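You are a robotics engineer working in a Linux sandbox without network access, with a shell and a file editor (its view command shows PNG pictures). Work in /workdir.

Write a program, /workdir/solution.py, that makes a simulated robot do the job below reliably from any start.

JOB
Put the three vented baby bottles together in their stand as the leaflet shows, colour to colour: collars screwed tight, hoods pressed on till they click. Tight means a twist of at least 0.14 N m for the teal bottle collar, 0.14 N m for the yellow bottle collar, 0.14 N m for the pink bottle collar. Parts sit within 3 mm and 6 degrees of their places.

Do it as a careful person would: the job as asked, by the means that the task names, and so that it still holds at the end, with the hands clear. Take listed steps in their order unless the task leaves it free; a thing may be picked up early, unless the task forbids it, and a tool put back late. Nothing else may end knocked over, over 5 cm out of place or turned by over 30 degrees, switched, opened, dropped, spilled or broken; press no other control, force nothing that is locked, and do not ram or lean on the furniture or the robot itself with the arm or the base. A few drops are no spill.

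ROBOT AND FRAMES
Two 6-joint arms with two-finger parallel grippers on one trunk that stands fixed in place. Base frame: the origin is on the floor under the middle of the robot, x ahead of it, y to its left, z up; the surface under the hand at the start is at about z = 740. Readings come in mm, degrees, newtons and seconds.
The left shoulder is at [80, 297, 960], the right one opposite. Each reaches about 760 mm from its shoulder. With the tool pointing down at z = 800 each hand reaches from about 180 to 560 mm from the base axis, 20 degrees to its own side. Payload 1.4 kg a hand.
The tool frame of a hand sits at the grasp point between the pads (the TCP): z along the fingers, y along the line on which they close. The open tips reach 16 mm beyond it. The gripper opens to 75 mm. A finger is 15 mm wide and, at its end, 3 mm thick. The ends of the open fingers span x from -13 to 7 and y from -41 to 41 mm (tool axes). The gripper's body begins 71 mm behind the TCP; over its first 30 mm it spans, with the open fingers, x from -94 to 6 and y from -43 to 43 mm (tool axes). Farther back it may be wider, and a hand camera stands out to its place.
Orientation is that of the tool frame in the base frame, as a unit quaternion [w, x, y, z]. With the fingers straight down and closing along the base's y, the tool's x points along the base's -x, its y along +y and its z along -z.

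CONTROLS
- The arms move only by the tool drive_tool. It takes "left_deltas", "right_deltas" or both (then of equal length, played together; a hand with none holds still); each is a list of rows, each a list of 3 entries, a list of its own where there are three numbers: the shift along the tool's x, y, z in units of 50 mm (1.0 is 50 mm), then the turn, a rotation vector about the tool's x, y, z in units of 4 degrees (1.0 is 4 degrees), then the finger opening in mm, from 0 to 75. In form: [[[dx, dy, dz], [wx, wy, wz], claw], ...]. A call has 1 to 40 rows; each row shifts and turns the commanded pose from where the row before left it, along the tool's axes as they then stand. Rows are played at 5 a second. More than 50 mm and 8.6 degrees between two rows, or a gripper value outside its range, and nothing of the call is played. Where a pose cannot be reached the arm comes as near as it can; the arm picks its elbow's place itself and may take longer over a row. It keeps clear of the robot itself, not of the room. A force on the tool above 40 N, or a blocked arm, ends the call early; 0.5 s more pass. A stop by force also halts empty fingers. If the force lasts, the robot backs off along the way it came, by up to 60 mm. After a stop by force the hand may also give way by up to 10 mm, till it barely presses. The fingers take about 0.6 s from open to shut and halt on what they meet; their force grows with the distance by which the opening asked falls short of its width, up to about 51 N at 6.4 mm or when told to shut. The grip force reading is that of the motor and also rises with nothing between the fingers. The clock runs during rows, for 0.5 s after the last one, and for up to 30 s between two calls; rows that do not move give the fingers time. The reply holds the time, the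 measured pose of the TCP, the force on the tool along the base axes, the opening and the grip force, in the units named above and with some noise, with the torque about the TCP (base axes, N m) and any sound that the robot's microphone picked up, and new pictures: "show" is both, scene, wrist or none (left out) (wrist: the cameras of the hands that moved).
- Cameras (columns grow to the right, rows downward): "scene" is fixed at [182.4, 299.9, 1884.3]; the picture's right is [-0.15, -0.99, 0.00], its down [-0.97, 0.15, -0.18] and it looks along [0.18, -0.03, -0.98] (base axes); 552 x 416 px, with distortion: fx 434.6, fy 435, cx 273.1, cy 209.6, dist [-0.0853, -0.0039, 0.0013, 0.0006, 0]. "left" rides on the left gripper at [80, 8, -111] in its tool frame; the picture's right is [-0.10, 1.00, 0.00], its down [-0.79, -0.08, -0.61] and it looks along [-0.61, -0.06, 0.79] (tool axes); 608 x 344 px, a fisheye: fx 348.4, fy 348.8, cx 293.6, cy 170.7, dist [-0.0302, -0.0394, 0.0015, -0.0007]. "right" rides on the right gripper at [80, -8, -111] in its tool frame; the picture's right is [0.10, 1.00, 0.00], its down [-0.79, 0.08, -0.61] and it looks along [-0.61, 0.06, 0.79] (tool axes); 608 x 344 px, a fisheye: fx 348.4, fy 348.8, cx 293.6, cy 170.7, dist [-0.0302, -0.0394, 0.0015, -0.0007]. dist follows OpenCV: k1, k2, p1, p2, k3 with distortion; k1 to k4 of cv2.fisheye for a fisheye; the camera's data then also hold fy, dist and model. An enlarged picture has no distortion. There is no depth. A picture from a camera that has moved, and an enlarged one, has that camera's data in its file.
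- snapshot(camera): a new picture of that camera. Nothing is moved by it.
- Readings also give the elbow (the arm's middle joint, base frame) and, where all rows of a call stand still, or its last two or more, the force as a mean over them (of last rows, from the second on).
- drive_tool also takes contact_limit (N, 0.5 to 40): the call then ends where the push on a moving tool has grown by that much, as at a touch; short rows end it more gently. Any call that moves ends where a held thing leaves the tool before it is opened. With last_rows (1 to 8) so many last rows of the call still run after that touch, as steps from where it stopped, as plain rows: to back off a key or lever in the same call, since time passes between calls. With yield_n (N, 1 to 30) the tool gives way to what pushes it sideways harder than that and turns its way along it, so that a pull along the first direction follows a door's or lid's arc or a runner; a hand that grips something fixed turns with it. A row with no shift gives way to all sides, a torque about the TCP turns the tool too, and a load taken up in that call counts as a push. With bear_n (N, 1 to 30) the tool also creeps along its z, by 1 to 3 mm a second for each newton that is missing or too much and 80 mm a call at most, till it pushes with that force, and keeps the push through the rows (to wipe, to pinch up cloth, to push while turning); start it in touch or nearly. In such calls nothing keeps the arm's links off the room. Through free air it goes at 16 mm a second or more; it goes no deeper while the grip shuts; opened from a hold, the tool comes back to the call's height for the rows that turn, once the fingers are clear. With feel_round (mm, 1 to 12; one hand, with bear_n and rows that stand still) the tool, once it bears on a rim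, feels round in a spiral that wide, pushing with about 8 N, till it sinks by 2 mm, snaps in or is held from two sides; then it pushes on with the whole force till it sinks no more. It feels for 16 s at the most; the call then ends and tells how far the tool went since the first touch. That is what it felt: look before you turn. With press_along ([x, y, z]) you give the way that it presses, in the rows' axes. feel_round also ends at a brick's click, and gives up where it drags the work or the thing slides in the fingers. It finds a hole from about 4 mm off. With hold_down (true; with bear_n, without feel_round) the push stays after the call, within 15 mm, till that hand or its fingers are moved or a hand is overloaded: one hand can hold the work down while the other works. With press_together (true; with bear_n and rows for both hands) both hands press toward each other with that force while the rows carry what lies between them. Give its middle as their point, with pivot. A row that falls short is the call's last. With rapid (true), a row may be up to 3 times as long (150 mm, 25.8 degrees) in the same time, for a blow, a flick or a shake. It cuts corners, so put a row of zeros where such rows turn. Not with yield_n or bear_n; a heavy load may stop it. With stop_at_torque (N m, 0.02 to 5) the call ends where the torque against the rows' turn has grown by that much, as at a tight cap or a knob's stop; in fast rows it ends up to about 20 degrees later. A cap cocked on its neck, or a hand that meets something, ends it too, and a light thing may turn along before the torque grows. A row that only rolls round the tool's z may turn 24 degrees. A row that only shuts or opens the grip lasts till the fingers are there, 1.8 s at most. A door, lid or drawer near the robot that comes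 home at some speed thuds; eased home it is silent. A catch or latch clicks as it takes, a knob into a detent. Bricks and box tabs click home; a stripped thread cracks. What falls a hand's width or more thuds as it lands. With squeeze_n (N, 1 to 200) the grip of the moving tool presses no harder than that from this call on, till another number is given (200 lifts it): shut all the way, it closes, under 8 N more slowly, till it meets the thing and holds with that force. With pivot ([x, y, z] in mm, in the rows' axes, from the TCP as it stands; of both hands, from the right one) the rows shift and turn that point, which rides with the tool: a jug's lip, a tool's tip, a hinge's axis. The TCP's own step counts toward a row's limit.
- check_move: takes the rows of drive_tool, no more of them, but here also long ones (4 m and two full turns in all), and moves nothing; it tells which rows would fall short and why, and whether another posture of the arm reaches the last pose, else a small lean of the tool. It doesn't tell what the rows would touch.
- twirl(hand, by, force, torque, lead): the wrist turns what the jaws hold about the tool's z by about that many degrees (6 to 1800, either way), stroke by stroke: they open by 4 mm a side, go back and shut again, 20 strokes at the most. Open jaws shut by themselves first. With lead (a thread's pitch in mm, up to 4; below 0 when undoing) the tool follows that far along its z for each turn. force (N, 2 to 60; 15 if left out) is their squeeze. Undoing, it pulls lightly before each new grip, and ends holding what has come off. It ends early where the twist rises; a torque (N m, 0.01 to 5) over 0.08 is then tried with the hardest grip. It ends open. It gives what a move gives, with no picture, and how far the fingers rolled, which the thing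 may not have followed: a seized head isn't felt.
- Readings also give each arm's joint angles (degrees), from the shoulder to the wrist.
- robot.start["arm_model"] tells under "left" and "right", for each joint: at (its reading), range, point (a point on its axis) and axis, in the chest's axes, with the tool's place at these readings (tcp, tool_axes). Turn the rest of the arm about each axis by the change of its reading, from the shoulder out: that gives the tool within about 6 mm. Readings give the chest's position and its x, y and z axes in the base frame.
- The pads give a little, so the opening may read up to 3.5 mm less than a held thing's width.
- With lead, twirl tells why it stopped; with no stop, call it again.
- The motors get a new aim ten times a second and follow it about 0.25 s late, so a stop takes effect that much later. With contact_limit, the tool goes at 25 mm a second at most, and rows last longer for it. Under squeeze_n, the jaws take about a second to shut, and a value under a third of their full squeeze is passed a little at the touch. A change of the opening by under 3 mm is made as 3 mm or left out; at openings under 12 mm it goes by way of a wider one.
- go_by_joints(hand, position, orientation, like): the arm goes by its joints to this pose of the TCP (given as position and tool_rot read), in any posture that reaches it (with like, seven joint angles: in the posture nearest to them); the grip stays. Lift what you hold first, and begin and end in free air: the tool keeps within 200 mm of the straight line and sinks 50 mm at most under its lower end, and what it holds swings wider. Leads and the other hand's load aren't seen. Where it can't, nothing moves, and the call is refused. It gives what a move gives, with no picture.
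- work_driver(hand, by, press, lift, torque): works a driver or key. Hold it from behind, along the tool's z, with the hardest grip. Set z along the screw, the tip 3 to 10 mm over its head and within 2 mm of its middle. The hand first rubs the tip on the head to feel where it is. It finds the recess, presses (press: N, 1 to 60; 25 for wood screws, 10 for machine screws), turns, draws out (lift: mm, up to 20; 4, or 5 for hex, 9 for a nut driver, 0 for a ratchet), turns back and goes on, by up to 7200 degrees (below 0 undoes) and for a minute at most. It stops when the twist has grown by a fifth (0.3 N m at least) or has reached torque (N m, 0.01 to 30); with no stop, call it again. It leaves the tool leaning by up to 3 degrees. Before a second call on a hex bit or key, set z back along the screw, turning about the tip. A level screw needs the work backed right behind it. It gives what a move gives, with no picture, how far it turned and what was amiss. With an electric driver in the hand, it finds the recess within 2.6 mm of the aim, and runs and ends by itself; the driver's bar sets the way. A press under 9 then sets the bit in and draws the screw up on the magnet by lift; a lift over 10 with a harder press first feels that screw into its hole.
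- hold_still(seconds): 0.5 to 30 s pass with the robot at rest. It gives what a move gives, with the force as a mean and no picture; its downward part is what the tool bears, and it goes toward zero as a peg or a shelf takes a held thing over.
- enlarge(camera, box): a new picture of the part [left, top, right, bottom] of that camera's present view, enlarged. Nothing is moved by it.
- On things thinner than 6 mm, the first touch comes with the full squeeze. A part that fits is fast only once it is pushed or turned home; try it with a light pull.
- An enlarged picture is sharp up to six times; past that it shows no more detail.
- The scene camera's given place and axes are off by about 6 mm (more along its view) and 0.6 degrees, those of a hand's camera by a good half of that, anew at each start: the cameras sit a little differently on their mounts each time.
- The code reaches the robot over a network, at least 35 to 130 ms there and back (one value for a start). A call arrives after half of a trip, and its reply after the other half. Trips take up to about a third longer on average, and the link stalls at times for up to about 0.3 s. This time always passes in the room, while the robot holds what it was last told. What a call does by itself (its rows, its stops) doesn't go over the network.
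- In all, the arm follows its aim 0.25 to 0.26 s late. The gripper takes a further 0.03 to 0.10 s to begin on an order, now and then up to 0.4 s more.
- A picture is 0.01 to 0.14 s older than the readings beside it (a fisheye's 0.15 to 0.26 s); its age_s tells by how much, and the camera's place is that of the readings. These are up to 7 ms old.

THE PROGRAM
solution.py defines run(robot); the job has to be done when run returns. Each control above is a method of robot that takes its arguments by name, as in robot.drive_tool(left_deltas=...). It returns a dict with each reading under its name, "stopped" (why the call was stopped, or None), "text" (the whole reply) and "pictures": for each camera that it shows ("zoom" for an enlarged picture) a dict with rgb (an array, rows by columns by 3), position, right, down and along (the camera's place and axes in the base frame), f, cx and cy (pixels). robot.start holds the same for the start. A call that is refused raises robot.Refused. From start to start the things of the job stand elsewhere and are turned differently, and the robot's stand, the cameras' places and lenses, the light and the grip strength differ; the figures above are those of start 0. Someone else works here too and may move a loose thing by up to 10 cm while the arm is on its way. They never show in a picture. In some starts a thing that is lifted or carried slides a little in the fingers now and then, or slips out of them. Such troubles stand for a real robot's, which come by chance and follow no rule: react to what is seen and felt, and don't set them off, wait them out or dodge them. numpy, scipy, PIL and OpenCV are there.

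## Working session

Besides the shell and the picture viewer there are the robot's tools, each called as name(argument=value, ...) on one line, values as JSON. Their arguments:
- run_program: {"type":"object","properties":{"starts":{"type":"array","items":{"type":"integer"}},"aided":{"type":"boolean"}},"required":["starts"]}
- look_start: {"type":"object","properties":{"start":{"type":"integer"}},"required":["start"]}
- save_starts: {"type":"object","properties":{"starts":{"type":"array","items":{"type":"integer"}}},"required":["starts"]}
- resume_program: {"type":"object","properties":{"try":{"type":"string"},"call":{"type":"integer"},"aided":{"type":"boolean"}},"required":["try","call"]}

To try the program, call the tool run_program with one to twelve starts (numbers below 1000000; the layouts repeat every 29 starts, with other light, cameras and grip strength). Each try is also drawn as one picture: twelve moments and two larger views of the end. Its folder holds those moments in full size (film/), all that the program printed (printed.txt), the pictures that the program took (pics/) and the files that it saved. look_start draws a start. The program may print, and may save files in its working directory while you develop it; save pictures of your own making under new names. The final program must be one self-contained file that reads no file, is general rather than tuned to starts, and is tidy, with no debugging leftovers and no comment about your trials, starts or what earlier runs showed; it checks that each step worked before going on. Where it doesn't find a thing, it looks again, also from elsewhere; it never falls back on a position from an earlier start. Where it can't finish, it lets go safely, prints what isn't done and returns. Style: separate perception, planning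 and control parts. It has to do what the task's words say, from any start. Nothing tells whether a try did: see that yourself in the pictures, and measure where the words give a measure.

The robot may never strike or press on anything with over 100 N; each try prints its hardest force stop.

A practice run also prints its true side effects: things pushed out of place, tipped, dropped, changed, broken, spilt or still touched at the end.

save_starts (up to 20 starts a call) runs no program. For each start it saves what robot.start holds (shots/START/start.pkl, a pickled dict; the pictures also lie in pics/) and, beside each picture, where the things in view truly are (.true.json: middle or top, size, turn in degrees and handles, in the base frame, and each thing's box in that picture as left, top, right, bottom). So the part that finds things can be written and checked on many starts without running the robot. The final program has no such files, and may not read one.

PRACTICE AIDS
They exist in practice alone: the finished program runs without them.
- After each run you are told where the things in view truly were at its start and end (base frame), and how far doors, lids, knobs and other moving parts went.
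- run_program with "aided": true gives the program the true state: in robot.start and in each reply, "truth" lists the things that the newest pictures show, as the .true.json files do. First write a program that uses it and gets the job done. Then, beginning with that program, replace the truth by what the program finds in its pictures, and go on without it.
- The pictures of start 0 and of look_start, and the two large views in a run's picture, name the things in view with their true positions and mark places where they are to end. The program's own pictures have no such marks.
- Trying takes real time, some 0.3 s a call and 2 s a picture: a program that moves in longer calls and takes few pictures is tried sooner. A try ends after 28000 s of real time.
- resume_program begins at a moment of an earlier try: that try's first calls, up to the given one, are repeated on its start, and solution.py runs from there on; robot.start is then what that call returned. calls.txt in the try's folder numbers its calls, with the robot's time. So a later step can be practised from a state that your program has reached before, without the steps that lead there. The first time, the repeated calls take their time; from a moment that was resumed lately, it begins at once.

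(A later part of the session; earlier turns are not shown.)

```bash
cd /workdir && cat src/a_geometry.py src/b_vision.py
```

```text
import collections
import contextlib
import copy
import functools
import itertools

import cv2
import numpy as np
from scipy.linalg import block_diag
from scipy.spatial.transform import Rotation

# ======================================================================================
# Geometry: rotations and the arms' kinematics. Lengths are in mm, angles in radians.
# ======================================================================================

TABLE = 740.0
UP = np.array([0.0, 0.0, 1.0])
DEG = np.pi / 180
SIDES = {"left": -1, "right": 1}
POINTING_DOWN = np.diag([-1.0, 1.0, -1.0])
UPPER_ARM = 264.0
FOREARM = np.array([245.0, 0.0, 60.0])
WRIST_LINK = 74.0
WRIST_TO_TCP = np.array([44.0, 0.0, 166.3])
PINCH = np.array([1.5, 0.0, 11.0])
WIDEST = 75.0
JOINT_LOW = np.array([-110, -70, 27, -83, -80, -112]) * DEG
JOINT_HIGH = np.array([110, 110, 165, 84, 80, 112]) * DEG


def rot(axis, angle):
    """Rotation matrices about one of the three axes, for an angle or an array of angles."""
    i, j = (axis + 1) % 3, (axis + 2) % 3
    matrix = np.zeros(np.shape(angle) + (3, 3))
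    matrix[..., axis, axis] = 1
    matrix[..., i, i] = matrix[..., j, j] = np.cos(angle)
    matrix[..., j, i] = np.sin(angle)
    matrix[..., i, j] = -matrix[..., j, i]
    return matrix


rot_x, rot_y, rot_z = (functools.partial(rot, axis) for axis in range(3))


def turn(vector):
    """The rotation matrix of a rotation vector."""
    return cv2.Rodrigues(np.array(vector, float))[0]


def turn_of(matrix):
    """The rotation vector of a rotation matrix."""
    return Rotation.from_matrix(matrix).as_rotvec()


def unit(v):
    return v / (np.linalg.norm(v, axis=-1, keepdims=True) + 1e-12)


def swing(a, b):
    """The shortest rotation that takes direction a to direction b."""
    return turn(unit(np.cross(a, b) + [1e-9, 0, 0]) * angle_between(a, b))


def angle_between(a, b):
    return np.arctan2(np.linalg.norm(np.cross(a, b)), np.dot(a, b))


def heading(azimuth):
    return rot_z(azimuth)[..., 0]


def flat_distance(a, b):
    return float(np.hypot(a[0] - b[0], a[1] - b[1]))


def tool_axes(azimuth, lean):
    """The tool with its jaws closing level and its fingers leaning from plumb toward the azimuth."""
    return rot_z(azimuth) @ rot_y(-lean) @ POINTING_DOWN


def arm_base(side):
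    return np.array([60.0, -300.0 * SIDES[side], 960.0])


def skeleton(side, q):
    """Shoulder, elbow, pitch joint, wrist point, TCP and tool axes of the ideal arm."""
    q = np.moveaxis(q, -1, 0)
    plane = rot_z(q[0])
    shoulder = arm_base(side) + plane[..., 0] * 20
    elbow = shoulder + (plane @ rot_y(q[1]))[..., 2] * UPPER_ARM
    pitch_joint = elbow + plane @ rot_y(q[1] + q[2] - np.pi / 2) @ FOREARM
    link = plane @ rot_y(q[1] + q[2] + q[3] - np.pi)
    wrist = pitch_joint - link[..., 2] * WRIST_LINK
    axes = link @ rot_x(-q[4]) @ rot_z(-q[5]) @ POINTING_DOWN
    return shoulder, elbow, pitch_joint, wrist, wrist + axes @ WRIST_TO_TCP, axes


def forward(side, q):
    return skeleton(side, q)[4:]


def inverse(side, tcp, axes):
    """Joint angles of the ideal arm with its elbow up; not a number beyond its reach."""
    wrist = tcp - axes @ WRIST_TO_TCP - arm_base(side)
    azimuth = np.arctan2(wrist[..., 1], wrist[..., 0])
    hand = rot_z(-azimuth) @ axes @ POINTING_DOWN
    pitch, sway = np.arctan2(hand[..., 0, 2], hand[..., 2, 2]), np.arcsin(np.clip(hand[..., 1, 2], -1, 1))
    rolled = rot_x(sway) @ rot_y(-pitch) @ hand
    out = np.hypot(wrist[..., 0], wrist[..., 1]) + np.sin(pitch) * WRIST_LINK - 20
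    up = wrist[..., 2] + np.cos(pitch) * WRIST_LINK
    cosine = (UPPER_ARM ** 2 + out ** 2 + up ** 2 - FOREARM @ FOREARM) / (2 * UPPER_ARM * np.hypot(out, up))
    shoulder = np.arctan2(out, up) - np.arccos(np.where(np.abs(cosine) < 1, cosine, np.nan))
    forearm = np.arctan2(np.cos(shoulder) * UPPER_ARM - up, out - np.sin(shoulder) * UPPER_ARM)
    elbow = forearm + np.arctan2(FOREARM[2], FOREARM[0]) + np.pi / 2 - shoulder
    return np.stack([azimuth, shoulder, elbow, pitch + np.pi - shoulder - elbow, sway,
                     -np.arctan2(rolled[..., 1, 0], rolled[..., 0, 0])], -1)


def freedom(q):
    """How far the joint nearest to one of its limits is from it; negative where there are no such angles."""
    return np.nan_to_num(np.minimum(q - JOINT_LOW, JOINT_HIGH - q).min(-1), nan=-1)


def jacobian(side, q, point=None):
    """How a point riding with the tool (rows 0-2) and the tool's turn (rows 3-5) follow the joints."""
    shoulder, elbow, pitch_joint, wrist, tcp, axes = skeleton(side, q)
    across = rot_z(q[0])[:, 1]
    sway_axis = -(rot_z(q[0]) @ rot_y(q[1] + q[2] + q[3] - np.pi))[:, 0]
    joint_axes = np.array([UP, across, across, across, sway_axis, axes[:, 2]])
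    pivots = np.array([arm_base(side), shoulder, elbow, pitch_joint, wrist, wrist])
    return np.vstack([np.cross(joint_axes, (tcp if point is None else point) - pivots).T, joint_axes.T])


def weight_torques(side, q):
    """Roughly the torque (N m) with which the arm's own weight loads each joint."""
    shoulder, elbow, pitch_joint, wrist, _, axes = skeleton(side, q)
    masses = np.array([1.5, 1.0, 0.45, 1.1])
    centres = np.stack([(shoulder + elbow) / 2, (elbow + pitch_joint) / 2, wrist, wrist + 70 * axes[..., 2]], -2)
    plane, torques = rot_z(q[..., 0]), np.zeros(q.shape)
    for k, pivot in enumerate((shoulder, elbow, pitch_joint)):
        torques[..., k + 1] = ((centres[..., k:, :] - pivot[..., None, :]) @ plane)[..., 0] @ masses[k:]
    torques[..., 4] = -70 * masses[3] * np.sin(q[..., 4]) * np.cos(q[..., 1:4].sum(-1) - np.pi)
    return torques * 9.81e-3


class ArmModel:
    """Where an arm and its camera truly are for given motor readings.

    The errors: 6 joint offsets, 4 flexes under weight, 6 plays, the base's shift (3) and tilt (2),
    and the camera mount's shift (3) and turn (3).
    """

    OFFSET, FLEX, PLAY = slice(0, 6), slice(6, 10), slice(10, 16)
    SHIFT, TILT, MOUNT = slice(16, 19), slice(19, 21), slice(21, 27)
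    EXPECTED = np.r_[np.zeros(6), np.array([0, 0, 0.25, 1.4]) * DEG,
                     np.array([0.11, 0.08, 0.02, 0.04, 0.18, 0.07]) * DEG, 0, 0, 0, 0, -0.8 * DEG, np.zeros(6)]
    SPREAD = np.r_[np.array([1.5, 1.5, 1.5, 3, 3, 3, 0.06, 0.1, 0.4, 0.8]) * DEG, np.full(6, 0.06 * DEG),
                   12, 12, 5, 0.7 * DEG, 0.7 * DEG, 4, 3, 4, np.full(3, 0.4 * DEG)]

    def __init__(self, side, errors=None):
        self.side = side
        self.errors = self.EXPECTED.copy() if errors is None else errors
        s = SIDES[side]
        u, _, v = np.linalg.svd(np.array([[0.098 * s, 0.995, 0], [-0.787, 0.078 * s, -0.612],
                                          [-0.609, 0.06 * s, 0.791]]).T)
        self.nominal_mount = np.array([80.5, -8.0 * s, -111.0]), u @ v

    def bend(self, q, slack):
        e = self.errors
        return e[self.OFFSET] + np.r_[0, e[self.FLEX], 0] * weight_torques(self.side, q) - e[self.PLAY] * slack

    def mount(self):
        e = self.errors[self.MOUNT]
        return self.nominal_mount[0] + e[:3], turn(e[3:]) @ self.nominal_mount[1]

    def tool(self, q, slack=0):
        tcp, axes = forward(self.side, q + self.bend(q, slack))
        base, tilt = arm_base(self.side), turn(np.r_[self.errors[self.TILT], 0])
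        return base + self.errors[self.SHIFT] + (tcp - base) @ tilt.T, tilt @ axes

    def camera(self, q, slack=0):
        (tcp, axes), (place, view) = self.tool(q, slack), self.mount()
        return tcp + axes @ place, axes @ view

    def joints(self, tcp, axes, slack=0):
        """The readings at which the tool truly has this pose."""
        base, tilt = arm_base(self.side), turn(np.r_[self.errors[self.TILT], 0])
        q = inverse(self.side, base + (tcp - base - self.errors[self.SHIFT]) @ tilt, tilt.T @ axes)
        return q - self.bend(q - self.errors[self.OFFSET], slack)

# ======================================================================================
# Perception, part 1: pictures, the shapes of the parts, and fitting the one to the other.
# ======================================================================================

class View:
    """A picture and the pose of the camera that took it."""

    def __init__(self, picture):
        self.rgb = picture["rgb"]
        self.size = np.array(self.rgb.shape[1::-1])
        self.focal = np.array([picture["f"], picture.get("fy", picture["f"])])
        self.centre = np.array([picture["cx"], picture["cy"]])
        self.lens, self.distortion = picture.get("model"), picture.get("dist")
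        self.eye = np.array(picture["position"], float)
        u, _, v = np.linalg.svd(np.array([picture["right"], picture["down"], picture["along"]]).T)
        self.axes = u @ v
        self.lab = cv2.cvtColor(self.rgb.astype(np.float32) / 255, cv2.COLOR_RGB2Lab)
        self.hidden = np.zeros(self.rgb.shape[:2], np.float32)
        self._slopes = self._palette = None

    def project(self, points):
        return self.project_own((np.asarray(points, float) - self.eye) @ self.axes)

    def project_own(self, points):
        """Pixels of points given in the camera's own axes."""
        xy = points[..., :2] / np.maximum(points[..., 2:], 1e-3)
        r2, k = (xy ** 2).sum(-1, keepdims=True), self.distortion
        if self.lens == "fisheye":
            r = np.sqrt(r2) + 1e-9
            t = np.minimum(np.arctan(r), 1.25)
            xy = xy / r * t * (1 + t ** 2 * (k[0] + t ** 2 * (k[1] + t ** 2 * (k[2] + t ** 2 * k[3]))))
        elif self.lens == "radial":
            r2, x, y = np.minimum(r2, 1.5), xy[..., :1], xy[..., 1:]
            xy = xy * (1 + r2 * (k[0] + r2 * (k[1] + r2 * k[4]))) + np.concatenate(
                [2 * k[2] * x * y + k[3] * (r2 + 2 * x * x), k[2] * (r2 + 2 * y * y) + 2 * k[3] * x * y], -1)
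        return xy * self.focal + self.centre

    def shift(self, step):
        self.eye, self.axes = self.eye + step[:3], turn(step[3:]) @ self.axes

    def shows(self, pixels, margin=0):
        return ((pixels >= margin) & (pixels <= self.size - 1 - margin)).all(-1)

    def clear(self, pixels, margin=0):
        """Whether these pixels are in the picture and not covered by the robot."""
        return self.shows(pixels, margin) & (sample(self.hidden, pixels) < 0.1)

    def pixel_size(self, point):
        return np.linalg.norm(point - self.eye) / self.focal[0]

    def pull(self, points, normals):
        """How far each point's pixel moves along its normal for 1 mm along the three axes."""
        moved = self.project(points[:, None] + 0.01 * np.eye(3)) - self.project(points)[:, None]
        return np.einsum("nij,nj->ni", moved, normals) / 0.01

    def leverage(self, edges):
        """How far each edge's pixel moves across the edge for a shift and a turn of the camera."""
        pull = self.pull(edges.points, edges.across)
        return -np.hstack([pull, np.cross(edges.points - self.eye, pull)])

    def slopes(self):
        if self._slopes is None:
            smooth = cv2.GaussianBlur(self.lab, (0, 0), 1.2)
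            self._slopes = cv2.Sobel(smooth, cv2.CV_32F, 1, 0) / 8, cv2.Sobel(smooth, cv2.CV_32F, 0, 1) / 8
        return self._slopes

    def palette(self):
        self._palette = self._palette or Palette(self)
        return self._palette

    def hide(self, corners, margin):
        """Marks the convex body with these corners as covering the picture."""
        between = np.linspace(0, 1, 5)[:, None, None, None]
        points = (corners[:, None] * between + corners[None] * (1 - between)).reshape(-1, 3)
        points = points[(points - self.eye) @ self.axes[:, 2] > 10]
        if len(points):
            hull = cv2.convexHull(np.clip(self.project(points), -3000, 3000).astype(np.int32))
            cv2.fillConvexPoly(self.hidden, hull, 1.0)
            cv2.polylines(self.hidden, [hull], True, 1.0, 2 * margin + 1)


def sample(image, pixels):
    """The image's values at pixels of any array shape."""
    flat = np.asarray(pixels, np.float32).reshape(-1, 2)
    padded = np.zeros((len(flat) // 1024 + 1, 1024, 2), np.float32)
    padded.reshape(-1, 2)[:len(flat)] = flat
    values = cv2.remap(image, padded, None, cv2.INTER_LINEAR, borderMode=cv2.BORDER_REPLICATE)
    return values.reshape((-1,) + image.shape[2:])[:len(flat)].reshape(pixels.shape[:-1] + image.shape[2:])


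INNER, SMOOTH, CREASE = -1, 0, 1


class Shape:
    """A solid of revolution. Its profile runs (radius, height, kind of corner) out, up and in again."""

    def __init__(self, profile):
        profile = np.array(profile, float)
        self.corners, self.kinds = profile[:, :2], profile[:, 2]
        self.radius, self.height = self.corners.max(0)
        self.sides = np.roll(self.corners, -1, 0) - self.corners
        self.normals = unit(self.sides[:, ::-1] * [1, -1])
        section = np.zeros((int(self.height * 4) + 12, int(self.radius * 4) + 12), np.uint8)
        cv2.fillPoly(section, [np.round((self.corners * 4 + [0, 4]) * 16).astype(np.int32)], 1, shift=4)
        self.section = cv2.erode(section, np.ones((3, 3), np.uint8), borderType=cv2.BORDER_REPLICATE) > 0

    def contains(self, points):
        column = (np.hypot(points[..., 0], points[..., 1]) * 4 + 0.5).astype(int)
        row = (points[..., 2] * 4 + 4.5).astype(int)
        return self.section[np.clip(row, 0, len(self.section) - 1), np.minimum(column, self.section.shape[1] - 1)]

    def edges(self, eye, spacing):
        """Points, tangents and normals of the edges that face the eye, and which of them are outline."""
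        away, bearing = np.hypot(eye[0], eye[1]) + 1e-9, np.arctan2(eye[1], eye[0])
        rows = []
        for i, (r, h) in enumerate(self.corners):
            if self.kinds[i] == INNER:
                continue
            count = max(8, int(2 * np.pi * r / spacing))
            angles = (np.arange(count) + 0.5) * 2 * np.pi / count
            below, above = (n[0] * (away * np.cos(angles) - r) + n[1] * (eye[2] - h) > 0
                            for n in (self.normals[i - 1], self.normals[i]))
            keep = (below ^ above) | (below & above & (self.kinds[i] == CREASE))
            normal = unit(self.normals[i - 1] + self.normals[i])
            rows += [(r, h, a, *normal, 0, 1, 0, outline) for a, outline in zip(angles[keep], (below ^ above)[keep])]
            normal, side = self.normals[i], self.sides[i]
            if self.kinds[(i + 1) % len(self.kinds)] != INNER and normal[0] > 0.05:
                cosine = (normal[0] * r - normal[1] * (eye[2] - h)) / (normal[0] * away)
                count = int(np.linalg.norm(side) / spacing + 0.7) if abs(cosine) < 1 else 0
                rows += [(*(self.corners[i] + side * (k + 0.5) / count), sign * np.arccos(cosine), *normal,
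                          side[0], 0, side[1], 1) for k in range(count) for sign in (-1, 1)]
        r, h, angle, normal_out, normal_up, along_out, along_round, along_up, outline = np.array(rows).T[..., None]
        out = np.hstack([np.cos(angle + bearing), np.sin(angle + bearing), 0 * angle])
        tangents = unit(along_out * out + along_round * np.cross(UP, out) + along_up * UP)
        return r * out + h * UP, tangents, normal_out * out + normal_up * UP, outline[:, 0] > 0


SHAPES = {
    "well": Shape([(0, 0, INNER), (31, 0, INNER), (31, 7, CREASE), (31, 31.2, CREASE), (30.2, 32, SMOOTH),
                   (28.2, 32, SMOOTH), (26.8, 30, CREASE), (26.8, 8, CREASE), (0, 8, INNER)]),
    "bottle": Shape([(0, 0, INNER), (23.1, 0, SMOOTH), (26, 2.8, SMOOTH), (26.05, 74, CREASE), (26.1, 79.5, CREASE),
                     (23.8, 87.1, SMOOTH), (19.4, 92.1, SMOOTH), (19.8, 96.2, SMOOTH), (20, 105, SMOOTH),
                     (19.4, 108, CREASE), (17, 108, CREASE), (17, 92, INNER), (24, 80, INNER), (24, 3, INNER),
                     (0, 3, INNER)]),
    "vent": Shape([(0, 0, INNER), (3.9, 0, SMOOTH), (4, 67, CREASE), (14.6, 67, SMOOTH), (16.4, 69, SMOOTH),
                   (16.4, 72, CREASE), (19, 72, SMOOTH), (19, 74, CREASE), (13, 74, SMOOTH), (13, 76.5, CREASE),
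                   (12, 77.5, SMOOTH), (7, 77.5, SMOOTH), (7, 85.9, CREASE), (6, 87, SMOOTH), (0, 87, INNER)]),
    "teat": Shape([(0, 0, INNER), (19.1, 0, SMOOTH), (19.1, 2, CREASE), (15.2, 2, CREASE), (15.4, 12, SMOOTH),
                   (13.7, 19.1, SMOOTH), (8, 25.2, SMOOTH), (5, 29.9, SMOOTH), (5.7, 35.7, SMOOTH),
                   (4.6, 38.4, SMOOTH), (3.5, 39.8, SMOOTH), (0, 40, INNER)]),
    "collar": Shape([(21, 0, INNER), (24.6, 0, SMOOTH), (24.6, 13.8, CREASE), (22.6, 13.8, SMOOTH),
                     (22.6, 18.8, CREASE), (21.3, 20, SMOOTH), (16, 20.1, CREASE), (16, 17, INNER), (21, 17, INNER)]),
    "capped": Shape([(0, 0, INNER), (23.1, 0, SMOOTH), (26, 2.8, SMOOTH), (26.05, 74, CREASE), (26.1, 79.5, CREASE),
                     (23.8, 87.1, SMOOTH), (19.4, 92.1, SMOOTH), (19.8, 96, SMOOTH), (24.6, 96, CREASE),
                     (24.6, 109.8, CREASE), (22.6, 109.8, SMOOTH), (22.6, 114.8, CREASE), (21.3, 116, SMOOTH),
                     (15.3, 116, CREASE), (15.4, 122, SMOOTH), (13.7, 129.1, SMOOTH), (8, 135.2, SMOOTH),
                     (5, 139.9, SMOOTH), (5.7, 145.7, SMOOTH), (3.5, 149.8, SMOOTH), (0, 150, INNER)]),
    "hood": Shape([(0, 0, INNER), (25.2, 0, SMOOTH), (25.1, 21.7, SMOOTH), (23.5, 32, SMOOTH), (18.5, 40.3, SMOOTH),
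                   (11.1, 44.4, SMOOTH), (0, 45, INNER)]),
}


class Body:
    """A part with its place: the middle of its foot and the direction of its axis.

    A well also has a stack: the parts that are in it, placed relative to its foot.
    """

    def __init__(self, kind, colour, foot, axis=UP, stack=()):
        self.kind, self.colour, self.shape, self.stack = kind, colour, SHAPES[kind], stack
        self.foot, self.axis = np.array(foot, float), np.array(axis, float)

    def __repr__(self):
        return f"{self.colour} {self.kind}" if self.colour else self.kind

    def at(self, height):
        return self.foot + self.axis * height

    def middle(self):
        return self.at(self.shape.height / 2)

    def axes(self):
        return swing(UP, self.axis)

    def moved(self, foot, axis=None):
        return Body(self.kind, self.colour, foot, self.axis if axis is None else axis, self.stack)

    def carried(self, origin, axes):
        """This body, given in a frame, in the coordinates in which that frame is given."""
        return self.moved(origin + axes @ self.foot, axes @ self.axis)

    def within(self, origin, axes):
        return self.moved((self.foot - origin) @ axes, self.axis @ axes)

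    def contents(self):
        return [part.moved(self.foot + part.foot) for part in self.stack]

    def points(self, spacing):
        """Points all over the surface."""
        outer = self.shape.corners[self.shape.kinds != INNER]
        profile = np.vstack([np.linspace(a, b, int(np.linalg.norm(b - a) / spacing) + 1, endpoint=False)
                             for a, b in zip(outer, outer[1:])] + [outer[-1:]])
        out = heading(np.linspace(0, 2 * np.pi, int(2 * np.pi * self.shape.radius / spacing), endpoint=False))
        return self.foot + (profile[:, :1, None] * out + profile[:, 1:, None] * UP).reshape(-1, 3) @ self.axes().T

    def screens(self, points, eye):
        """Which of the points this body hides from the eye."""
        rays, to_middle = unit(eye - points), self.middle() - points
        bound = np.hypot(self.shape.radius, self.shape.height / 2)
        nearest = (to_middle * rays).sum(1)
        crossing = ((to_middle ** 2).sum(1) - nearest ** 2 < bound ** 2) & (nearest > -bound)
        if crossing.any():
            steps, axes = nearest[crossing, None] + np.arange(-bound, bound), self.axes()
            trail = ((points[crossing] - self.foot) @ axes)[:, None] + steps[..., None] * (rays[crossing] @ axes)[:, None]
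            crossing[crossing] = (self.shape.contains(trail) & (steps > 0.5)).any(1)
        return crossing


class Edges:
    """Points on edges in space, with their pixels and their directions in a view."""

    def __init__(self, view, points, tangents, outward, outline):
        self.points, self.outline = points, outline
        self.pixels = view.project(points)
        self.along = unit(view.project(points + 0.1 * tangents) - self.pixels)
        across = self.along[:, ::-1] * [1, -1]
        flipped = ((view.project(points + 0.1 * outward) - self.pixels) * across).sum(1) < 0
        self.across = np.where(flipped[:, None], -across, across)

    @staticmethod
    def of(view, body, others=(), spacing=4.0, unscreened=False, squash=np.eye(3)):
        """The edges of a body that a view can show, some pixels apart; squash is how a grip deforms it."""
        axes = body.axes()
        points, tangents, outward, outline = body.shape.edges((view.eye - body.foot) @ axes,
                                                              spacing * view.pixel_size(body.middle()))
        points, tangents, outward = points @ axes.T, tangents @ axes.T @ squash, outward @ axes.T
        probes, points = body.foot + points + 0.3 * outward, body.foot + points @ squash
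        seen = unscreened | view.clear(view.project(points), 3) & ((points - view.eye) @ view.axes[:, 2] > 20)
        for screen in (body, *body.contents(), *others):
            seen[seen] = ~screen.screens(probes[seen], view.eye)
        return Edges(view, points[seen], tangents[seen], outward[seen], outline[seen])

    def __len__(self):
        return len(self.points)

    def only(self, chosen):
        part = copy.copy(self)
        vars(part).update({name: values[chosen] for name, values in vars(self).items()})
        return part

    @staticmethod
    def joined(parts):
        whole = copy.copy(parts[0])
        vars(whole).update({name: np.concatenate([vars(part)[name] for part in parts]) for name in vars(whole)})
        return whole

    def match(self, view, reach):
        """For each point, how far off the picture's edge lies (pixels) and how plain that edge is (0 to 1)."""
        steps = np.arange(-reach - 1.5, reach + 1.51, 0.5)
        lines = self.pixels[:, None] + steps[:, None] * self.across[:, None]
        colours = sum(sample(view.lab, lines + k * self.along[:, None]) for k in (-1, 0, 1)) / 3
        slope, steps = np.linalg.norm(colours[:, 4:] - colours[:, :-4], axis=2), steps[2:-2]
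        peaks = (slope[:, 1:-1] >= slope[:, :-2]) & (slope[:, 1:-1] > slope[:, 2:])
        merit = peaks * np.sqrt(slope[:, 1:-1]) * np.exp(-0.5 * (steps[1:-1] / reach) ** 2)
        best, each = merit.argmax(1) + 1, np.arange(len(self))
        before, peak, after = slope[each, best - 1], slope[each, best], slope[each, best + 1]
        offsets = steps[best] + 0.25 * (before - after) / np.minimum(before - 2 * peak + after, -1e-6)
        return np.clip(offsets, -reach, reach), np.clip((peak - 2.5) / 8, 0, 1) * (merit.max(1) > 0)

    def evidence(self, view, pixels):
        """The mean strength (0 to 1) of the picture's edges across these edges, were they at these pixels."""
        slope_x, slope_y = (sample(s, pixels) for s in view.slopes())
        across = np.linalg.norm(slope_x * self.across[:, :1] + slope_y * self.across[:, 1:], axis=-1)
        along = np.linalg.norm(slope_x * self.along[:, :1] + slope_y * self.along[:, 1:], axis=-1)
        weights = np.where(self.outline, 1.0, 0.5)
        return (np.clip(across - along, 0, 4) * view.clear(pixels)) @ weights / (4 * weights.sum())


def robust_step(design, offsets, weights, scale, prior, prior_pull):
    """One outlier-proof least-squares step; returns it and the information that the data gave."""
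    step = np.zeros(design.shape[1])
    for _ in range(4):
        trusted = weights / (1 + ((offsets - design @ step) / scale) ** 2)
        information = design.T @ (design * trusted[:, None])
        step = np.linalg.solve(information + prior, design.T @ (trusted * offsets) + prior @ prior_pull)
    return step, information


class Fit:
    """A body fitted to a view. quality is the share of its outline that the picture bears out."""

    def __init__(self, view, guess, others=(), spread=(3, 3, 3), sway=0.0, reaches=(5, 3, 2, 1.5), pivot=None,
                 squash=np.eye(3)):
        self.body, self.quality, self.count, self.shown = guess.moved(guess.foot), 0.0, 0, 0.0
        prior, total = np.diag(1 / np.r_[spread, np.full(3, max(sway, 1e-5))] ** 2), np.zeros(6)
        pivot = guess.shape.height / 2 if pivot is None else pivot
        for reach in reaches:
            edges = Edges.of(view, self.body, others, squash=squash)
            if edges.outline.sum() < 8:
                return
            offsets, weights = edges.match(view, reach)
            pull, centre = view.pull(edges.points, edges.across), self.body.at(pivot)
            design = np.hstack([pull, np.cross(edges.points - centre, pull)])
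            step, self.information = robust_step(design, offsets, weights * np.where(edges.outline, 1, 0.4),
                                                 reach / 3, prior, -total)
            total += step
            axis = turn(step[3:]) @ self.body.axis
            self.body = guess.moved(centre + step[:3] - axis * pivot, axis)
        agrees = (np.abs(offsets - design @ step) < 0.8) * np.minimum(2 * weights, 1)
        self.count, self.quality = int(edges.outline.sum()), float(agrees[edges.outline].mean())
        self.shown = self.count / Edges.of(view, self.body, unscreened=True).outline.sum()

    def scatter(self, view):
        """The covariance of the fitted middle: what the edges leave open plus what the shape may be off."""
        ray = self.body.middle() - view.eye
        return (np.linalg.inv(self.information[:3, :3] + 1e-3 * np.eye(3)) / self.quality ** 2
                + np.outer(ray, ray) * 0.008 ** 2 + np.eye(3) * (0.15 + 0.3 * view.pixel_size(view.eye + ray)) ** 2)


def mosaic(tiles):
    """One picture put together from enlarged pictures of the same camera."""
    f = min(tile["f"] for tile in tiles)
    corners = np.array([(np.array(corner) - [tile["cx"], tile["cy"]]) * f / tile["f"] for tile in tiles
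                        for corner in ((0, 0), tile["rgb"].shape[1::-1])])
    centre, size = -corners.min(0), np.ptp(corners, axis=0).astype(int)
    rgb = np.zeros((size[1], size[0], 3), np.uint8)
    for tile in tiles:
        scale = f / tile["f"]
        warp = np.c_[np.eye(2) * scale, centre - np.array([tile["cx"], tile["cy"]]) * scale]
        cv2.warpAffine(tile["rgb"], warp, tuple(size), rgb, cv2.INTER_LINEAR, cv2.BORDER_TRANSPARENT)
    return dict(tiles[0], rgb=rgb, f=f, cx=centre[0], cy=centre[1])


FINGER_OUTLINE = np.array([(7, 23.8, -50.9), (6.8, 16.6, -32.7), (6.9, 10.1, -17.7), (6.6, 7.5, -10.4),
                           (6.7, 2.9, 15.3), (7, 1.8, 15.9), (6, 0, 16.1), (-4.3, 0, 15.9), (-17.6, 0, 1),
                           (-37.4, 1.4, -20.7)])
FINGER_PIECES = [np.array(corners, float) for corners in (
    [(7, 0, 16), (7, 2.8, 16), (-4.3, 0, 16), (7, 7.5, -10), (-27, 0, -10), (7, 0, -10)],
    [(7, 7.5, -10), (-27, 0, -10), (7, 0, -10), (7, 27, -56), (7, 0, -56), (-66, 0, -50)],
    [(8, 28, -54), (8, -50, -62), (-92, -50, -62), (-92, 28, -54), (8, 28, -90), (8, -50, -90)])]


def hide_fingers(view, tcp, axes, gap):
    for side in (-1, 1):
        for piece in FINGER_PIECES:
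            view.hide(tcp + ((piece + [0, gap / 2, 0]) * [1, side, 1]) @ axes.T, 3)


def fit_mount(view, gap):
    """Moves a view that is posed in its tool's frame until the open fingers fit; returns the information gained."""
    sides = [(a + (b - a) * t, b - a) for a, b in zip(FINGER_OUTLINE, FINGER_OUTLINE[1:])
             for t in np.arange(0.8, np.linalg.norm(b - a), 1.6) / np.linalg.norm(b - a)]
    points, tangents = np.array(sides).transpose(1, 0, 2) + [[[0, gap / 2, 0]], [[0, 0, 0]]]
    points, tangents = np.vstack([points, points * [1, -1, 1]]), unit(np.vstack([tangents, tangents * [1, -1, 1]]))
    prior, total = np.diag(1 / ArmModel.SPREAD[ArmModel.MOUNT] ** 2), np.zeros(6)
    for reach in (20, 14, 10, 6, 4, 2, 2):
        edges = Edges(view, points, tangents, tangents, np.ones(len(points), bool))
        offsets, weights = edges.match(view, reach)
        step, information = robust_step(view.leverage(edges), offsets, weights * view.shows(edges.pixels, 3),
                                        reach / 3, prior, -total)
        view.shift(step)
        total += step
    return information
```

```bash
cd /workdir && cat src/c_finding.py src/d_atlas.py
```

```text
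# ======================================================================================
# Perception, part 2: finding things by their colour and confirming them by their edges.
# ======================================================================================

COLOURS = ("teal", "yellow", "pink")
HUES = {"teal": (180, 16, 0.2), "pink": (13, 22, 0.18), "yellow": (-72, 18, 0.24)}
MATERIALS = {"bottle": "white", "capped": "white", "vent": "blue", "teat": "yellow"}
OTHER_TILTS = {"well": (), "bottle": (90, 180), "capped": (90,), "vent": (78, 180), "teat": (108,),
               "collar": (90, 180), "hood": (92, 180)}
SHOULDER = 92.0
RACK_HEIGHT = 82.0
HANGING = RACK_HEIGHT - 66.5


def ramp(values, low, high):
    return np.clip((values - low) / (high - low), 0, 1).astype(np.float32)


class Palette:
    """How well each pixel of a view matches each material, with the blue table as the white balance."""

    def __init__(self, view):
        logs = np.log(cv2.GaussianBlur(view.rgb.astype(np.float32), (0, 0), 0.7) + 8)
        chroma, light = logs[..., 0] - logs[..., 1] + 1j * (logs[..., 2] - logs[..., 1]), logs.max(2)
        table = (np.abs(chroma - (-0.2 + 0.13j)) < 0.16) & (light > 3.7)
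        if table.mean() > 0.02:
            chroma = chroma - np.median(chroma.real[table]) - 1j * np.median(chroma.imag[table]) + (-0.2 + 0.13j)
        light = light - (np.median(light[table]) if table.mean() > 0.02 else 4.6)
        self.chroma = chroma - (0.02 - 0.07j)
        depth, lit = np.abs(self.chroma), ramp(light, -1.5, -1.1)
        self.maps = {name: self.near_hue(hue, width) * ramp(depth, 0.7 * least, 1.3 * least) * lit
                     for name, (hue, width, least) in HUES.items()}
        bluish = self.near_hue(140, 14) * lit
        self.maps["blue"] = bluish * ramp(depth + 0.15 * np.clip(light, -0.4, 0.7), 0.39, 0.47)
        self.maps["table"] = bluish * ramp(depth, 0.1, 0.18) * (1 - self.maps["blue"])
        greenish = ramp((self.chroma * np.exp(130j * DEG)).real, 0.045, 0.085)
        self.maps["green"] = greenish * ramp(-depth, -0.3, -0.22) * ramp(light, -0.4, -0.1)
        self.maps["white"] = (1 - greenish) * ramp(-depth, -0.22, -0.14) * ramp(light, -0.1, 0.25)
        self.maps["paper"] = ramp(self.chroma.real, -0.1, -0.04) * ramp(light, -0.1, 0.25)

    def near_hue(self, hue, width):
        return ramp(-np.abs(np.angle(self.chroma * np.exp(-1j * hue * DEG))), -(width + 8) * DEG, -width * DEG)


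def material(body):
    return MATERIALS.get(body.kind, body.colour)


def resting(part, xy, tilt=0.0, yaw=0.0):
    """A part at rest on the table with its middle over xy and its axis tilted toward the yaw."""
    axis, lowest = UP * np.cos(tilt) + heading(yaw) * np.sin(tilt), part.shape.corners @ [-np.sin(tilt), np.cos(tilt)]
    return part.moved(np.r_[xy - axis[:2] * part.shape.height / 2, TABLE - lowest.min()], axis)


def stands(body):
    return abs(body.axis[2]) > 0.999 and not hangs(body)


def hangs(body):
    return body.kind == "vent" and body.axis[2] > 0.9 and body.foot[2] > TABLE + 8


def colour_share(view, body, others, image):
    """How much of a body, just inside its outline, is marked in an image; None if too little of it shows."""
    edges = Edges.of(view, body, others)
    pixels = edges.pixels - edges.across * max(1.5, 2 / view.pixel_size(body.middle()))
    pixels = pixels[edges.outline & ((edges.points - body.foot) @ body.axis < SHOULDER)]
    return float(sample(image, pixels).mean()) if len(pixels) >= 12 else None


def miscoloured(view, body, others):
    """Whether a coloured part plainly has one of the other colours."""
    return body.kind not in MATERIALS and any((colour_share(view, body, others, view.palette().maps[colour]) or 0) > 0.6
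                                              for colour in besides(COLOURS, body.colour))


def blot_out(view, body, image):
    rings = heading(np.arange(0, 360, 20) * DEG) @ body.axes().T
    circles = [view.project(body.at(h) + (r + 1) * rings) for r, h in body.shape.corners]
    if (body.middle() - view.eye) @ view.axes[:, 2] > 40:
        for pair in zip(circles, circles[1:]):
            cv2.fillConvexPoly(image, cv2.convexHull(np.vstack(pair).round().astype(np.int32)), 0)


def band_colour(view, bottle, others):
    """The colour of the band round a bottle's shoulder, where the view shows it plainly."""
    out = heading(np.arange(0, 360, 8) * DEG) @ bottle.axes().T
    band, wall = bottle.at(76.8) + 26.3 * out, bottle.at(68) + 26.3 * out
    plain = view.clear(view.project(band)) & (np.linalg.norm(view.project(band) - view.project(wall), axis=1) > 3)
    plain &= (unit(view.eye - band) * out).sum(1) > 0.25
    for screen in others:
        plain[plain] = ~screen.screens(band[plain], view.eye)
    if plain.sum() >= 5:
        chroma = view.palette().chroma
        tints = np.array([sample(np.dstack([chroma.real, chroma.imag]).astype(np.float32), view.project(points[plain]))
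                          for points in (band, wall)])
        tint = np.median(tints[0] - tints[1], axis=0) @ [1, 1j]
        for colour in COLOURS:
            if abs(tint) > 0.12 and abs(np.angle(tint * np.exp(-1j * HUES[colour][0] * DEG))) < 28 * DEG:
                return colour
    return None


class Slab:
    """A flat rectangle, given by its middle and its two half sides."""

    def __init__(self, middle, first, second):
        self.frame = np.array([middle, first, second], float)

    def placed(self, xy, yaw):
        middle, first, second = self.frame @ rot_z(yaw).T
        return Slab(middle + [*xy, TABLE], first, second)

    def points(self, spacing):
        a, b = (np.linspace(-1, 1, int(2 * np.linalg.norm(side) / spacing) + 2) for side in self.frame[1:])
        return np.array([(1, *pair) for pair in itertools.product(a, b)]) @ self.frame

    def coordinates(self, points):
        middle, first, second = self.frame
        return (points - middle) @ np.linalg.inv([first, second, unit(np.cross(first, second))])

    def screens(self, points, eye):
        near, far = self.coordinates(points), self.coordinates(eye)
        crossing = near + (far - near) * near[:, 2:] / (near[:, 2:] - far[2] + 1e-9)
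        return (near[:, 2] * far[2] < 0) & (np.abs(crossing[:, :2]) < 1).all(1)


RACK = [Slab((0, 0, RACK_HEIGHT), (25, 0, 0), (0, 89, 0)), Slab((0, 0, 3), (39, 0, 0), (0, 90, 0)),
        Slab((0, 88, 42), (25, 0, 0), (0, 0, 40)), Slab((0, -88, 42), (25, 0, 0), (0, 0, 40))]
LEAFLET = [Slab((72, 0, 130), (72, 0, 130), (0, 210, 0)), Slab((75, 0, 2), (75, 0, 0), (0, 210, 0))]


class Plan:
    """Views redrawn as seen from above, in layers at different heights over the table."""

    CELL = 3.0
    LOW, HIGH = np.array([150.0, -600.0]), np.array([840.0, 800.0])

    def __init__(self, views, around=None, reach=None):
        self.views, self.layers = views, {}
        self.maps = [{name: image.copy() for name, image in view.palette().maps.items()} for view in views]
        self.corner, end = (self.LOW, self.HIGH) if around is None else (around[:2] - reach, around[:2] + reach)
        self.cells = np.stack(np.meshgrid(*(np.arange(a, b, self.CELL) for a, b in zip(self.corner, end)),
                                          indexing="ij"), -1)

    def layer(self, height, name=None):
        """In how many views each cell shows this material, or without a name shows at all."""
        if height not in self.layers:
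            points = np.dstack([self.cells, np.full(self.cells.shape[:2], TABLE + height)])
            pixels = [view.project(points) for view in self.views]
            self.layers[height] = [(p, view.clear(p) & ((points - view.eye) @ view.axes[:, 2] > 20))
                                   for view, p in zip(self.views, pixels)]
        if (height, name) not in self.layers:
            self.layers[height, name] = sum(shown * (np.float32(1) if name is None else sample(maps[name], p))
                                            for maps, (p, shown) in zip(self.maps, self.layers[height]))
        return self.layers[height, name]

    def grid(self, radius):
        steps = np.arange(-int(radius / self.CELL), int(radius / self.CELL) + 1) * self.CELL
        return np.stack(np.meshgrid(steps, steps, indexing="ij"), -1)

    def overlap(self, height, name, stencil):
        return cv2.filter2D(self.layer(height, name), -1, stencil.astype(np.float32), borderType=cv2.BORDER_CONSTANT)

    def likeness(self, body):
        """How much each cell looks as if this body, given with its middle over the origin, stood there."""
        grid = self.grid(np.hypot(body.shape.radius, np.hypot(*body.axis[:2]) * body.shape.height / 2) + 10)
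        merit, shown, cells = 0, 0, 1e-9
        for height in range(8, 108, 10):
            inside = body.shape.contains((np.dstack([grid, np.full(grid.shape[:2], TABLE + height)]) - body.foot)
                                         @ body.axes()).astype(np.uint8)
            if inside.any():
                halo = cv2.dilate(inside, np.ones((7, 7))) - cv2.dilate(inside, np.ones((3, 3)))
                merit += self.overlap(height, material(body), inside - 0.6 * halo * (inside.sum() / halo.sum()))
                shown += self.overlap(height, None, inside)
                cells += inside.sum()
        return merit / np.maximum(shown, 0.7 * cells)

    def fixture(self, patches):
        """The best place and yaw for patches (height, material, x, y, half depth, half width), and its merit."""
        grid, best = self.grid(max(abs(patch[3]) + patch[5] for patch in patches) + 20), (0, None, None)
        for yaw in np.arange(-40, 40.1, 2.5) * DEG:
            own = grid @ rot_z(yaw)[:2, :2]
            stencils = [(height, name, (np.abs(own - (x, y)) < half).all(-1)) for height, name, x, y, *half in patches]
            shares = [self.overlap(height, name, stencil) / (self.overlap(height, None, stencil) + 0.2 * stencil.sum())
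                      for height, name, stencil in stencils]
            merit = np.prod(shares[:3], axis=0) * (1 + sum(shares[3:])) / (1 + len(shares[3:]))
            best = max(best, (merit.max(), self.cells.reshape(-1, 2)[merit.argmax()], yaw), key=lambda found: found[0])
        return best


def find_fixtures(views):
    """The slabs of the drying rack and of the leaflet on its easel."""
    plan = Plan(views)
    rack = plan.fixture([(RACK_HEIGHT, "green", 0, 0, 25, 89), (3, "green", 0, 0, 39, 90)])
    leaflet = plan.fixture([(0, "paper", 14, 0, 14, 205), (0, "table", -10, 0, 10, 205), (120, "paper", 66, 0, 20, 205)]
                           + [(0, name, 8, side * y, 8, 15) for name, y in (("paper", 195), ("table", 228)) for side in (-1, 1)])
    return [[slab.placed(*found[1:]) for slab in slabs] if found[0] > 0.08 else []
            for slabs, found in ((RACK, rack), (LEAFLET, leaflet))]


def confirm(view, guess, others):
    """Fits a guessed part to the view; returns how well its whole outline is borne out, and the part."""
    edges = Edges.of(view, guess, others)
    if edges.outline.sum() < 14:
        return 0, guess
    steps = np.arange(-6, 6.1, min(1.5, 1.5 * view.pixel_size(guess.foot)))
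    shifts = np.array(list(itertools.product(steps, steps, [0])))
    moves = view.project(guess.middle() + shifts) - view.project(guess.middle())
    guess = guess.moved(guess.foot + shifts[edges.evidence(view, edges.pixels + moves[:, None]).argmax()])
    fit = Fit(view, guess, others, (4, 4, 0.5), 0 if stands(guess) else 5 * DEG)
    return fit.quality * min(1, 0.25 + fit.shown), fit.body


def seek(view, guess, others, turns, shifts, spread, pivot, squash=np.eye(3)):
    """The best fit of a part that may be off its guess by one of the turns (about its pivot) and one of the shifts."""
    def fitted(body):
        return Fit(view, body, others, spread, 4 * DEG, pivot=pivot, squash=squash)

    best, guesses = fitted(guess), []
    if best.quality < 0.75:
        for vector in turns:
            axis = turn(vector) @ guess.axis
            turned = guess.moved(guess.at(pivot) - pivot * axis, axis)
            edges = Edges.of(view, turned, others, 8, squash=squash)
            if len(edges) >= 10:
                merits = edges.evidence(view, view.project(edges.points + shifts[:, None]))
                guesses.append((merits.max(), turned.moved(turned.foot + shifts[merits.argmax()])))
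    for _, body in sorted(guesses, key=lambda pair: -pair[0])[:4]:
        best = max(best, fitted(body), key=lambda fit: fit.quality + 0.1 * (fit is best))
    return best


def clash(a, b):
    """Whether two parts would take up the same room."""
    spans = [np.array([body.at(h) for h in np.linspace(0.2, 0.8, 4) * body.shape.height]) for body in (a, b)]
    nearest = np.linalg.norm((spans[0][:, None] - spans[1])[..., :2], axis=2).min()
    return nearest < 0.7 * max(a.shape.radius, b.shape.radius) + 6


def overlap_in(view, a, b):
    """Whether two parts would cover much the same pixels of a view."""
    heads = [view.project(body.at(75) if body.kind == "vent" else body.middle()) for body in (a, b)]
    return np.linalg.norm(heads[0] - heads[1]) * view.pixel_size(a.foot) < max(a.shape.radius, b.shape.radius)


def has_support(body, slabs):
    """Whether a part is on the table, or else has the rack's top under its head."""
    return not hangs(body) or any(np.linalg.norm(slab.points(4) - body.at(67), axis=1).min() < 19 for slab in slabs[:1])


def likely_places(plan, part, toppled):
    """Ways in which a part could be at rest, in the order in which the colours speak for them."""
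    models = [resting(part, (0, 0))]
    if part.kind == "vent":
        models.append(models[0].moved(models[0].foot + HANGING * UP))
    if toppled:
        models += [resting(part, (0, 0), tilt * DEG, yaw * DEG) for tilt in OTHER_TILTS[part.kind]
                   for yaw in (range(0, 360, 15) if tilt < 180 else [0])]
    guesses = []
    for model in models:
        merit = cv2.GaussianBlur(plan.likeness(model), (0, 0), 0.7)
        peaks = (merit == cv2.dilate(merit, np.ones((9, 9)))) & (merit > 0.25)
        guesses += [(m, model.moved(model.foot + [*xy, 0])) for m, xy in zip(merit[peaks], plan.cells[peaks])]
    return [guess for _, guess in sorted(guesses, key=lambda pair: -pair[0])]


def find_parts(plan, wanted, known, slabs, toppled=False):
    """Parts like the wanted ones that a view shows besides the known ones, with their merits."""
    view, maps, found, parts = plan.views[0], plan.maps[0], [], {}
    for body in known:
        blot_out(view, body, maps[material(body)])
    for part in wanted:
        guesses = (guess for guess in likely_places(plan, part, toppled)
                   if has_support(guess, slabs) and not any(clash(guess, body) for body in known))
        count = 40 if toppled else 6 if part.colour else 16
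        found += [confirm(view, guess, known + slabs) for guess in itertools.islice(guesses, count)]
    for merit, body in sorted(found, key=lambda pair: -pair[0] - 0.1 * hangs(pair[1])):
        if merit > 0.62 and not any(clash(body, other) for other in (*parts, *known)):
            if (colour_share(view, body, [*parts, *known, *slabs], maps[material(body)]) or 0) > 0.55:
                parts[body] = merit
                blot_out(view, body, maps[material(body)])
    return parts


# ======================================================================================
# Perception, part 3: one filter for the errors of arms and cameras and the parts' places.
# ======================================================================================

def besides(things, *excluded):
    return [thing for thing in things if thing not in excluded]


def register(view, bodies, screens, doubt, prior):
    """Corrects the pose of a view by the bodies in it; doubt is the angle by which they may seem off."""
    def all_edges(spacing):
        found = [Edges.of(view, body, besides(screens, body), spacing) for body in bodies]
        return Edges.joined([edges.only(edges.outline) for edges in found])

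    if doubt > 0.35 * DEG:
        edges = all_edges(5)
        if len(edges) < 10:
            return
        edges = edges.only(np.unique(np.linspace(0, len(edges) - 1, 250).astype(int)))
        best, sweep = (0, view.axes), np.arange(-20, 21) * 0.4 * DEG
        sweep = sweep[np.abs(sweep) <= 3 * doubt]
        for roll in sweep[np.abs(np.arange(len(sweep)) - len(sweep) // 2) % 4 == 0]:
            turns = np.array(list(itertools.product(sweep, sweep, [roll])))
            choices = view.axes @ Rotation.from_rotvec(turns).as_matrix()
            merits = edges.evidence(view, view.project_own((edges.points - view.eye) @ choices))
            best = max(best, (merits.max(), choices[merits.argmax()]), key=lambda choice: choice[0])
        view.axes = best[1]
    total = np.zeros(6)
    for reach in (10, 8, 6, 4, 3, 2) if doubt > 0.7 * DEG else (4, 2):
        edges = all_edges(6)
        if len(edges) < 10:
            return
        step, _ = robust_step(view.leverage(edges), *edges.match(view, reach), reach / 3, 4 * prior, -total)
        view.shift(step)
        total += step


class Atlas:
    """A Kalman filter over the scene camera's error, both arms' errors and the foot of every known part."""

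    COLUMNS = {"scene": np.arange(6), "left": np.arange(6, 33), "right": np.arange(33, 60)}
    JITTER = np.diag(np.r_[np.full(3, 0.3), np.full(3, 0.1 * DEG)] ** 2)
    DRIFT = np.r_[np.array([0.03, 0.03, 0.03, 0.05, 0.05, 0.05]) * DEG, np.zeros(21)]

    def __init__(self):
        self.models = {side: ArmModel(side) for side in SIDES}
        self.state = np.r_[np.zeros(6), ArmModel.EXPECTED, ArmModel.EXPECTED]
        self.covariance = np.diag(np.r_[7, 7, 9, np.full(3, 0.6 * DEG), ArmModel.SPREAD, ArmModel.SPREAD] ** 2)
        self.bodies = []

    def columns(self, body):
        return 60 + 3 * self.bodies.index(body) + np.arange(3)

    def add(self, body, spread=(30, 30, 0.3)):
        self.bodies.append(body)
        self.state = np.r_[self.state, body.foot]
        self.covariance = np.pad(self.covariance, (0, 3))
        self.loosen(body, spread)

    def remove(self, body):
        columns = self.columns(body)
        self.state = np.delete(self.state, columns)
        self.covariance = np.delete(np.delete(self.covariance, columns, 0), columns, 1)
        self.bodies.remove(body)

    def loosen(self, body, spread):
        columns = self.columns(body)
        self.covariance[columns, columns] += np.square(spread)

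    def adopt(self, state, covariance):
        self.state, self.covariance = state, (covariance + covariance.T) / 2
        for side, model in self.models.items():
            model.errors = state[self.COLUMNS[side]]
        for body, foot in zip(self.bodies, state[60:].reshape(-1, 3)):
            body.foot = foot.copy()

    def learn_mount(self, side, picture, gap):
        """Takes the hand camera's place on its gripper from the outline of the open fingers."""
        model, view, columns = self.models[side], View(picture), self.COLUMNS[side][ArmModel.MOUNT]
        view.eye, view.axes = model.mount()
        information = fit_mount(view, gap)
        seen = np.r_[view.eye - model.nominal_mount[0], turn_of(view.axes @ model.nominal_mount[1].T)]
        noise = 4 * np.linalg.inv(information + 1e-4 * np.eye(6)) + self.JITTER
        gain = self.covariance[:, columns] @ np.linalg.inv(self.covariance[np.ix_(columns, columns)] + noise)
        self.adopt(self.state + gain @ (seen - self.state[columns]), self.covariance - gain @ self.covariance[columns])

    def sight_lines(self, camera, bodies, state):
        """The bodies' middles in a camera's axes, and how they follow the state and the camera's pose."""
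        columns = self.COLUMNS[camera.name]
        eye, axes = camera.pose(state[columns])
        nudged = [camera.pose(state[columns] + 1e-5 * e) for e in np.eye(len(columns))]
        by_errors = np.array([np.r_[e - eye, turn_of(a @ axes.T)] for e, a in nudged]).T / 1e-5
        rays = np.array([state[self.columns(body)] + body.middle() - body.foot - eye for body in bodies])
        by_pose = np.vstack([axes.T @ np.hstack([-np.eye(3), np.cross(np.eye(3), ray)]) for ray in rays])
        by_state = np.zeros((len(by_pose), len(state)))
        by_state[:, columns] = by_pose @ by_errors
        for k, body in enumerate(bodies):
            by_state[3 * k:3 * k + 3, self.columns(body)] = axes.T
        return (rays @ axes).ravel(), by_state, by_pose, by_errors

    def landmarks(self, view):
        shown = [body for body in self.bodies if view.shows(view.project(body.middle()), -15)
                 and (body.middle() - view.eye) @ view.axes[:, 2] > 40]
        return sorted(shown, key=lambda body: np.linalg.norm(body.middle() - view.eye))

    def orient(self, view, camera, screens):
        """Finds the pose of a new view from the known parts in it."""
        columns, bodies = self.COLUMNS[camera.name], self.landmarks(view)[:12]
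        if camera.name in SIDES:
            self.covariance[columns, columns] += self.DRIFT ** 2
        if bodies:
            rays, by_state, _, by_errors = self.sight_lines(camera, bodies, self.state)
            spreads = np.diag(by_state @ self.covariance @ by_state.T).reshape(-1, 3)[:, :2].mean(1)
            doubt = np.median(np.sqrt(spreads) / np.linalg.norm(rays.reshape(-1, 3), axis=1))
            prior = by_errors @ self.covariance[np.ix_(columns, columns)] @ by_errors.T + 9 * self.JITTER
            register(view, bodies, screens, doubt, np.linalg.inv(prior))

    def learn(self, view, camera, screens, most=None, among=None):
        """Updates everything from an oriented view; returns the parts that it shows where they were thought."""
        fits = {body: Fit(view, body, besides(screens, body), reaches=(4, 2, 1.5))
                for body in self.landmarks(view)[:most] if among is None or body in among}
        bodies = [body for body, fit in fits.items() if fit.quality > 0.55 and fit.count >= 14]
        while bodies:
            seen = np.ravel([(fits[body].body.middle() - view.eye) @ view.axes for body in bodies])
            noise = block_diag(*(view.axes.T @ fits[body].scatter(view) @ view.axes for body in bodies))
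            state = self.state
            for _ in range(2):
                rays, by_state, by_pose, _ = self.sight_lines(camera, bodies, state)
                surprise = seen - rays + by_state @ (state - self.state)
                weight = np.linalg.inv(by_state @ self.covariance @ by_state.T + by_pose @ self.JITTER @ by_pose.T + noise)
                gain = self.covariance @ by_state.T @ weight
                state = self.state + gain @ surprise
            pulls = (weight @ surprise).reshape(-1, 3)
            oddness = [pull @ np.linalg.solve(weight[3 * k:3 * k + 3, 3 * k:3 * k + 3], pull)
                       for k, pull in enumerate(pulls)]
            if max(oddness) < 25:
                self.adopt(state, self.covariance - gain @ by_state @ self.covariance)
                break
            del bodies[int(np.argmax(oddness))]
        view.eye, view.axes = camera.pose(self.state[self.COLUMNS[camera.name]])
        return bodies


class SceneCamera:
    name = "scene"

    def __init__(self, view):
        self.eye, self.axes = view.eye, view.axes

    def pose(self, errors):
        return self.eye + errors[:3], turn(errors[3:]) @ self.axes


class HandCamera:
    def __init__(self, side, q, slack):
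        self.name, self.q, self.slack, self.model = side, q, slack, ArmModel(side)

    def pose(self, errors):
        self.model.errors = errors
        return self.model.camera(self.q, self.slack)
```

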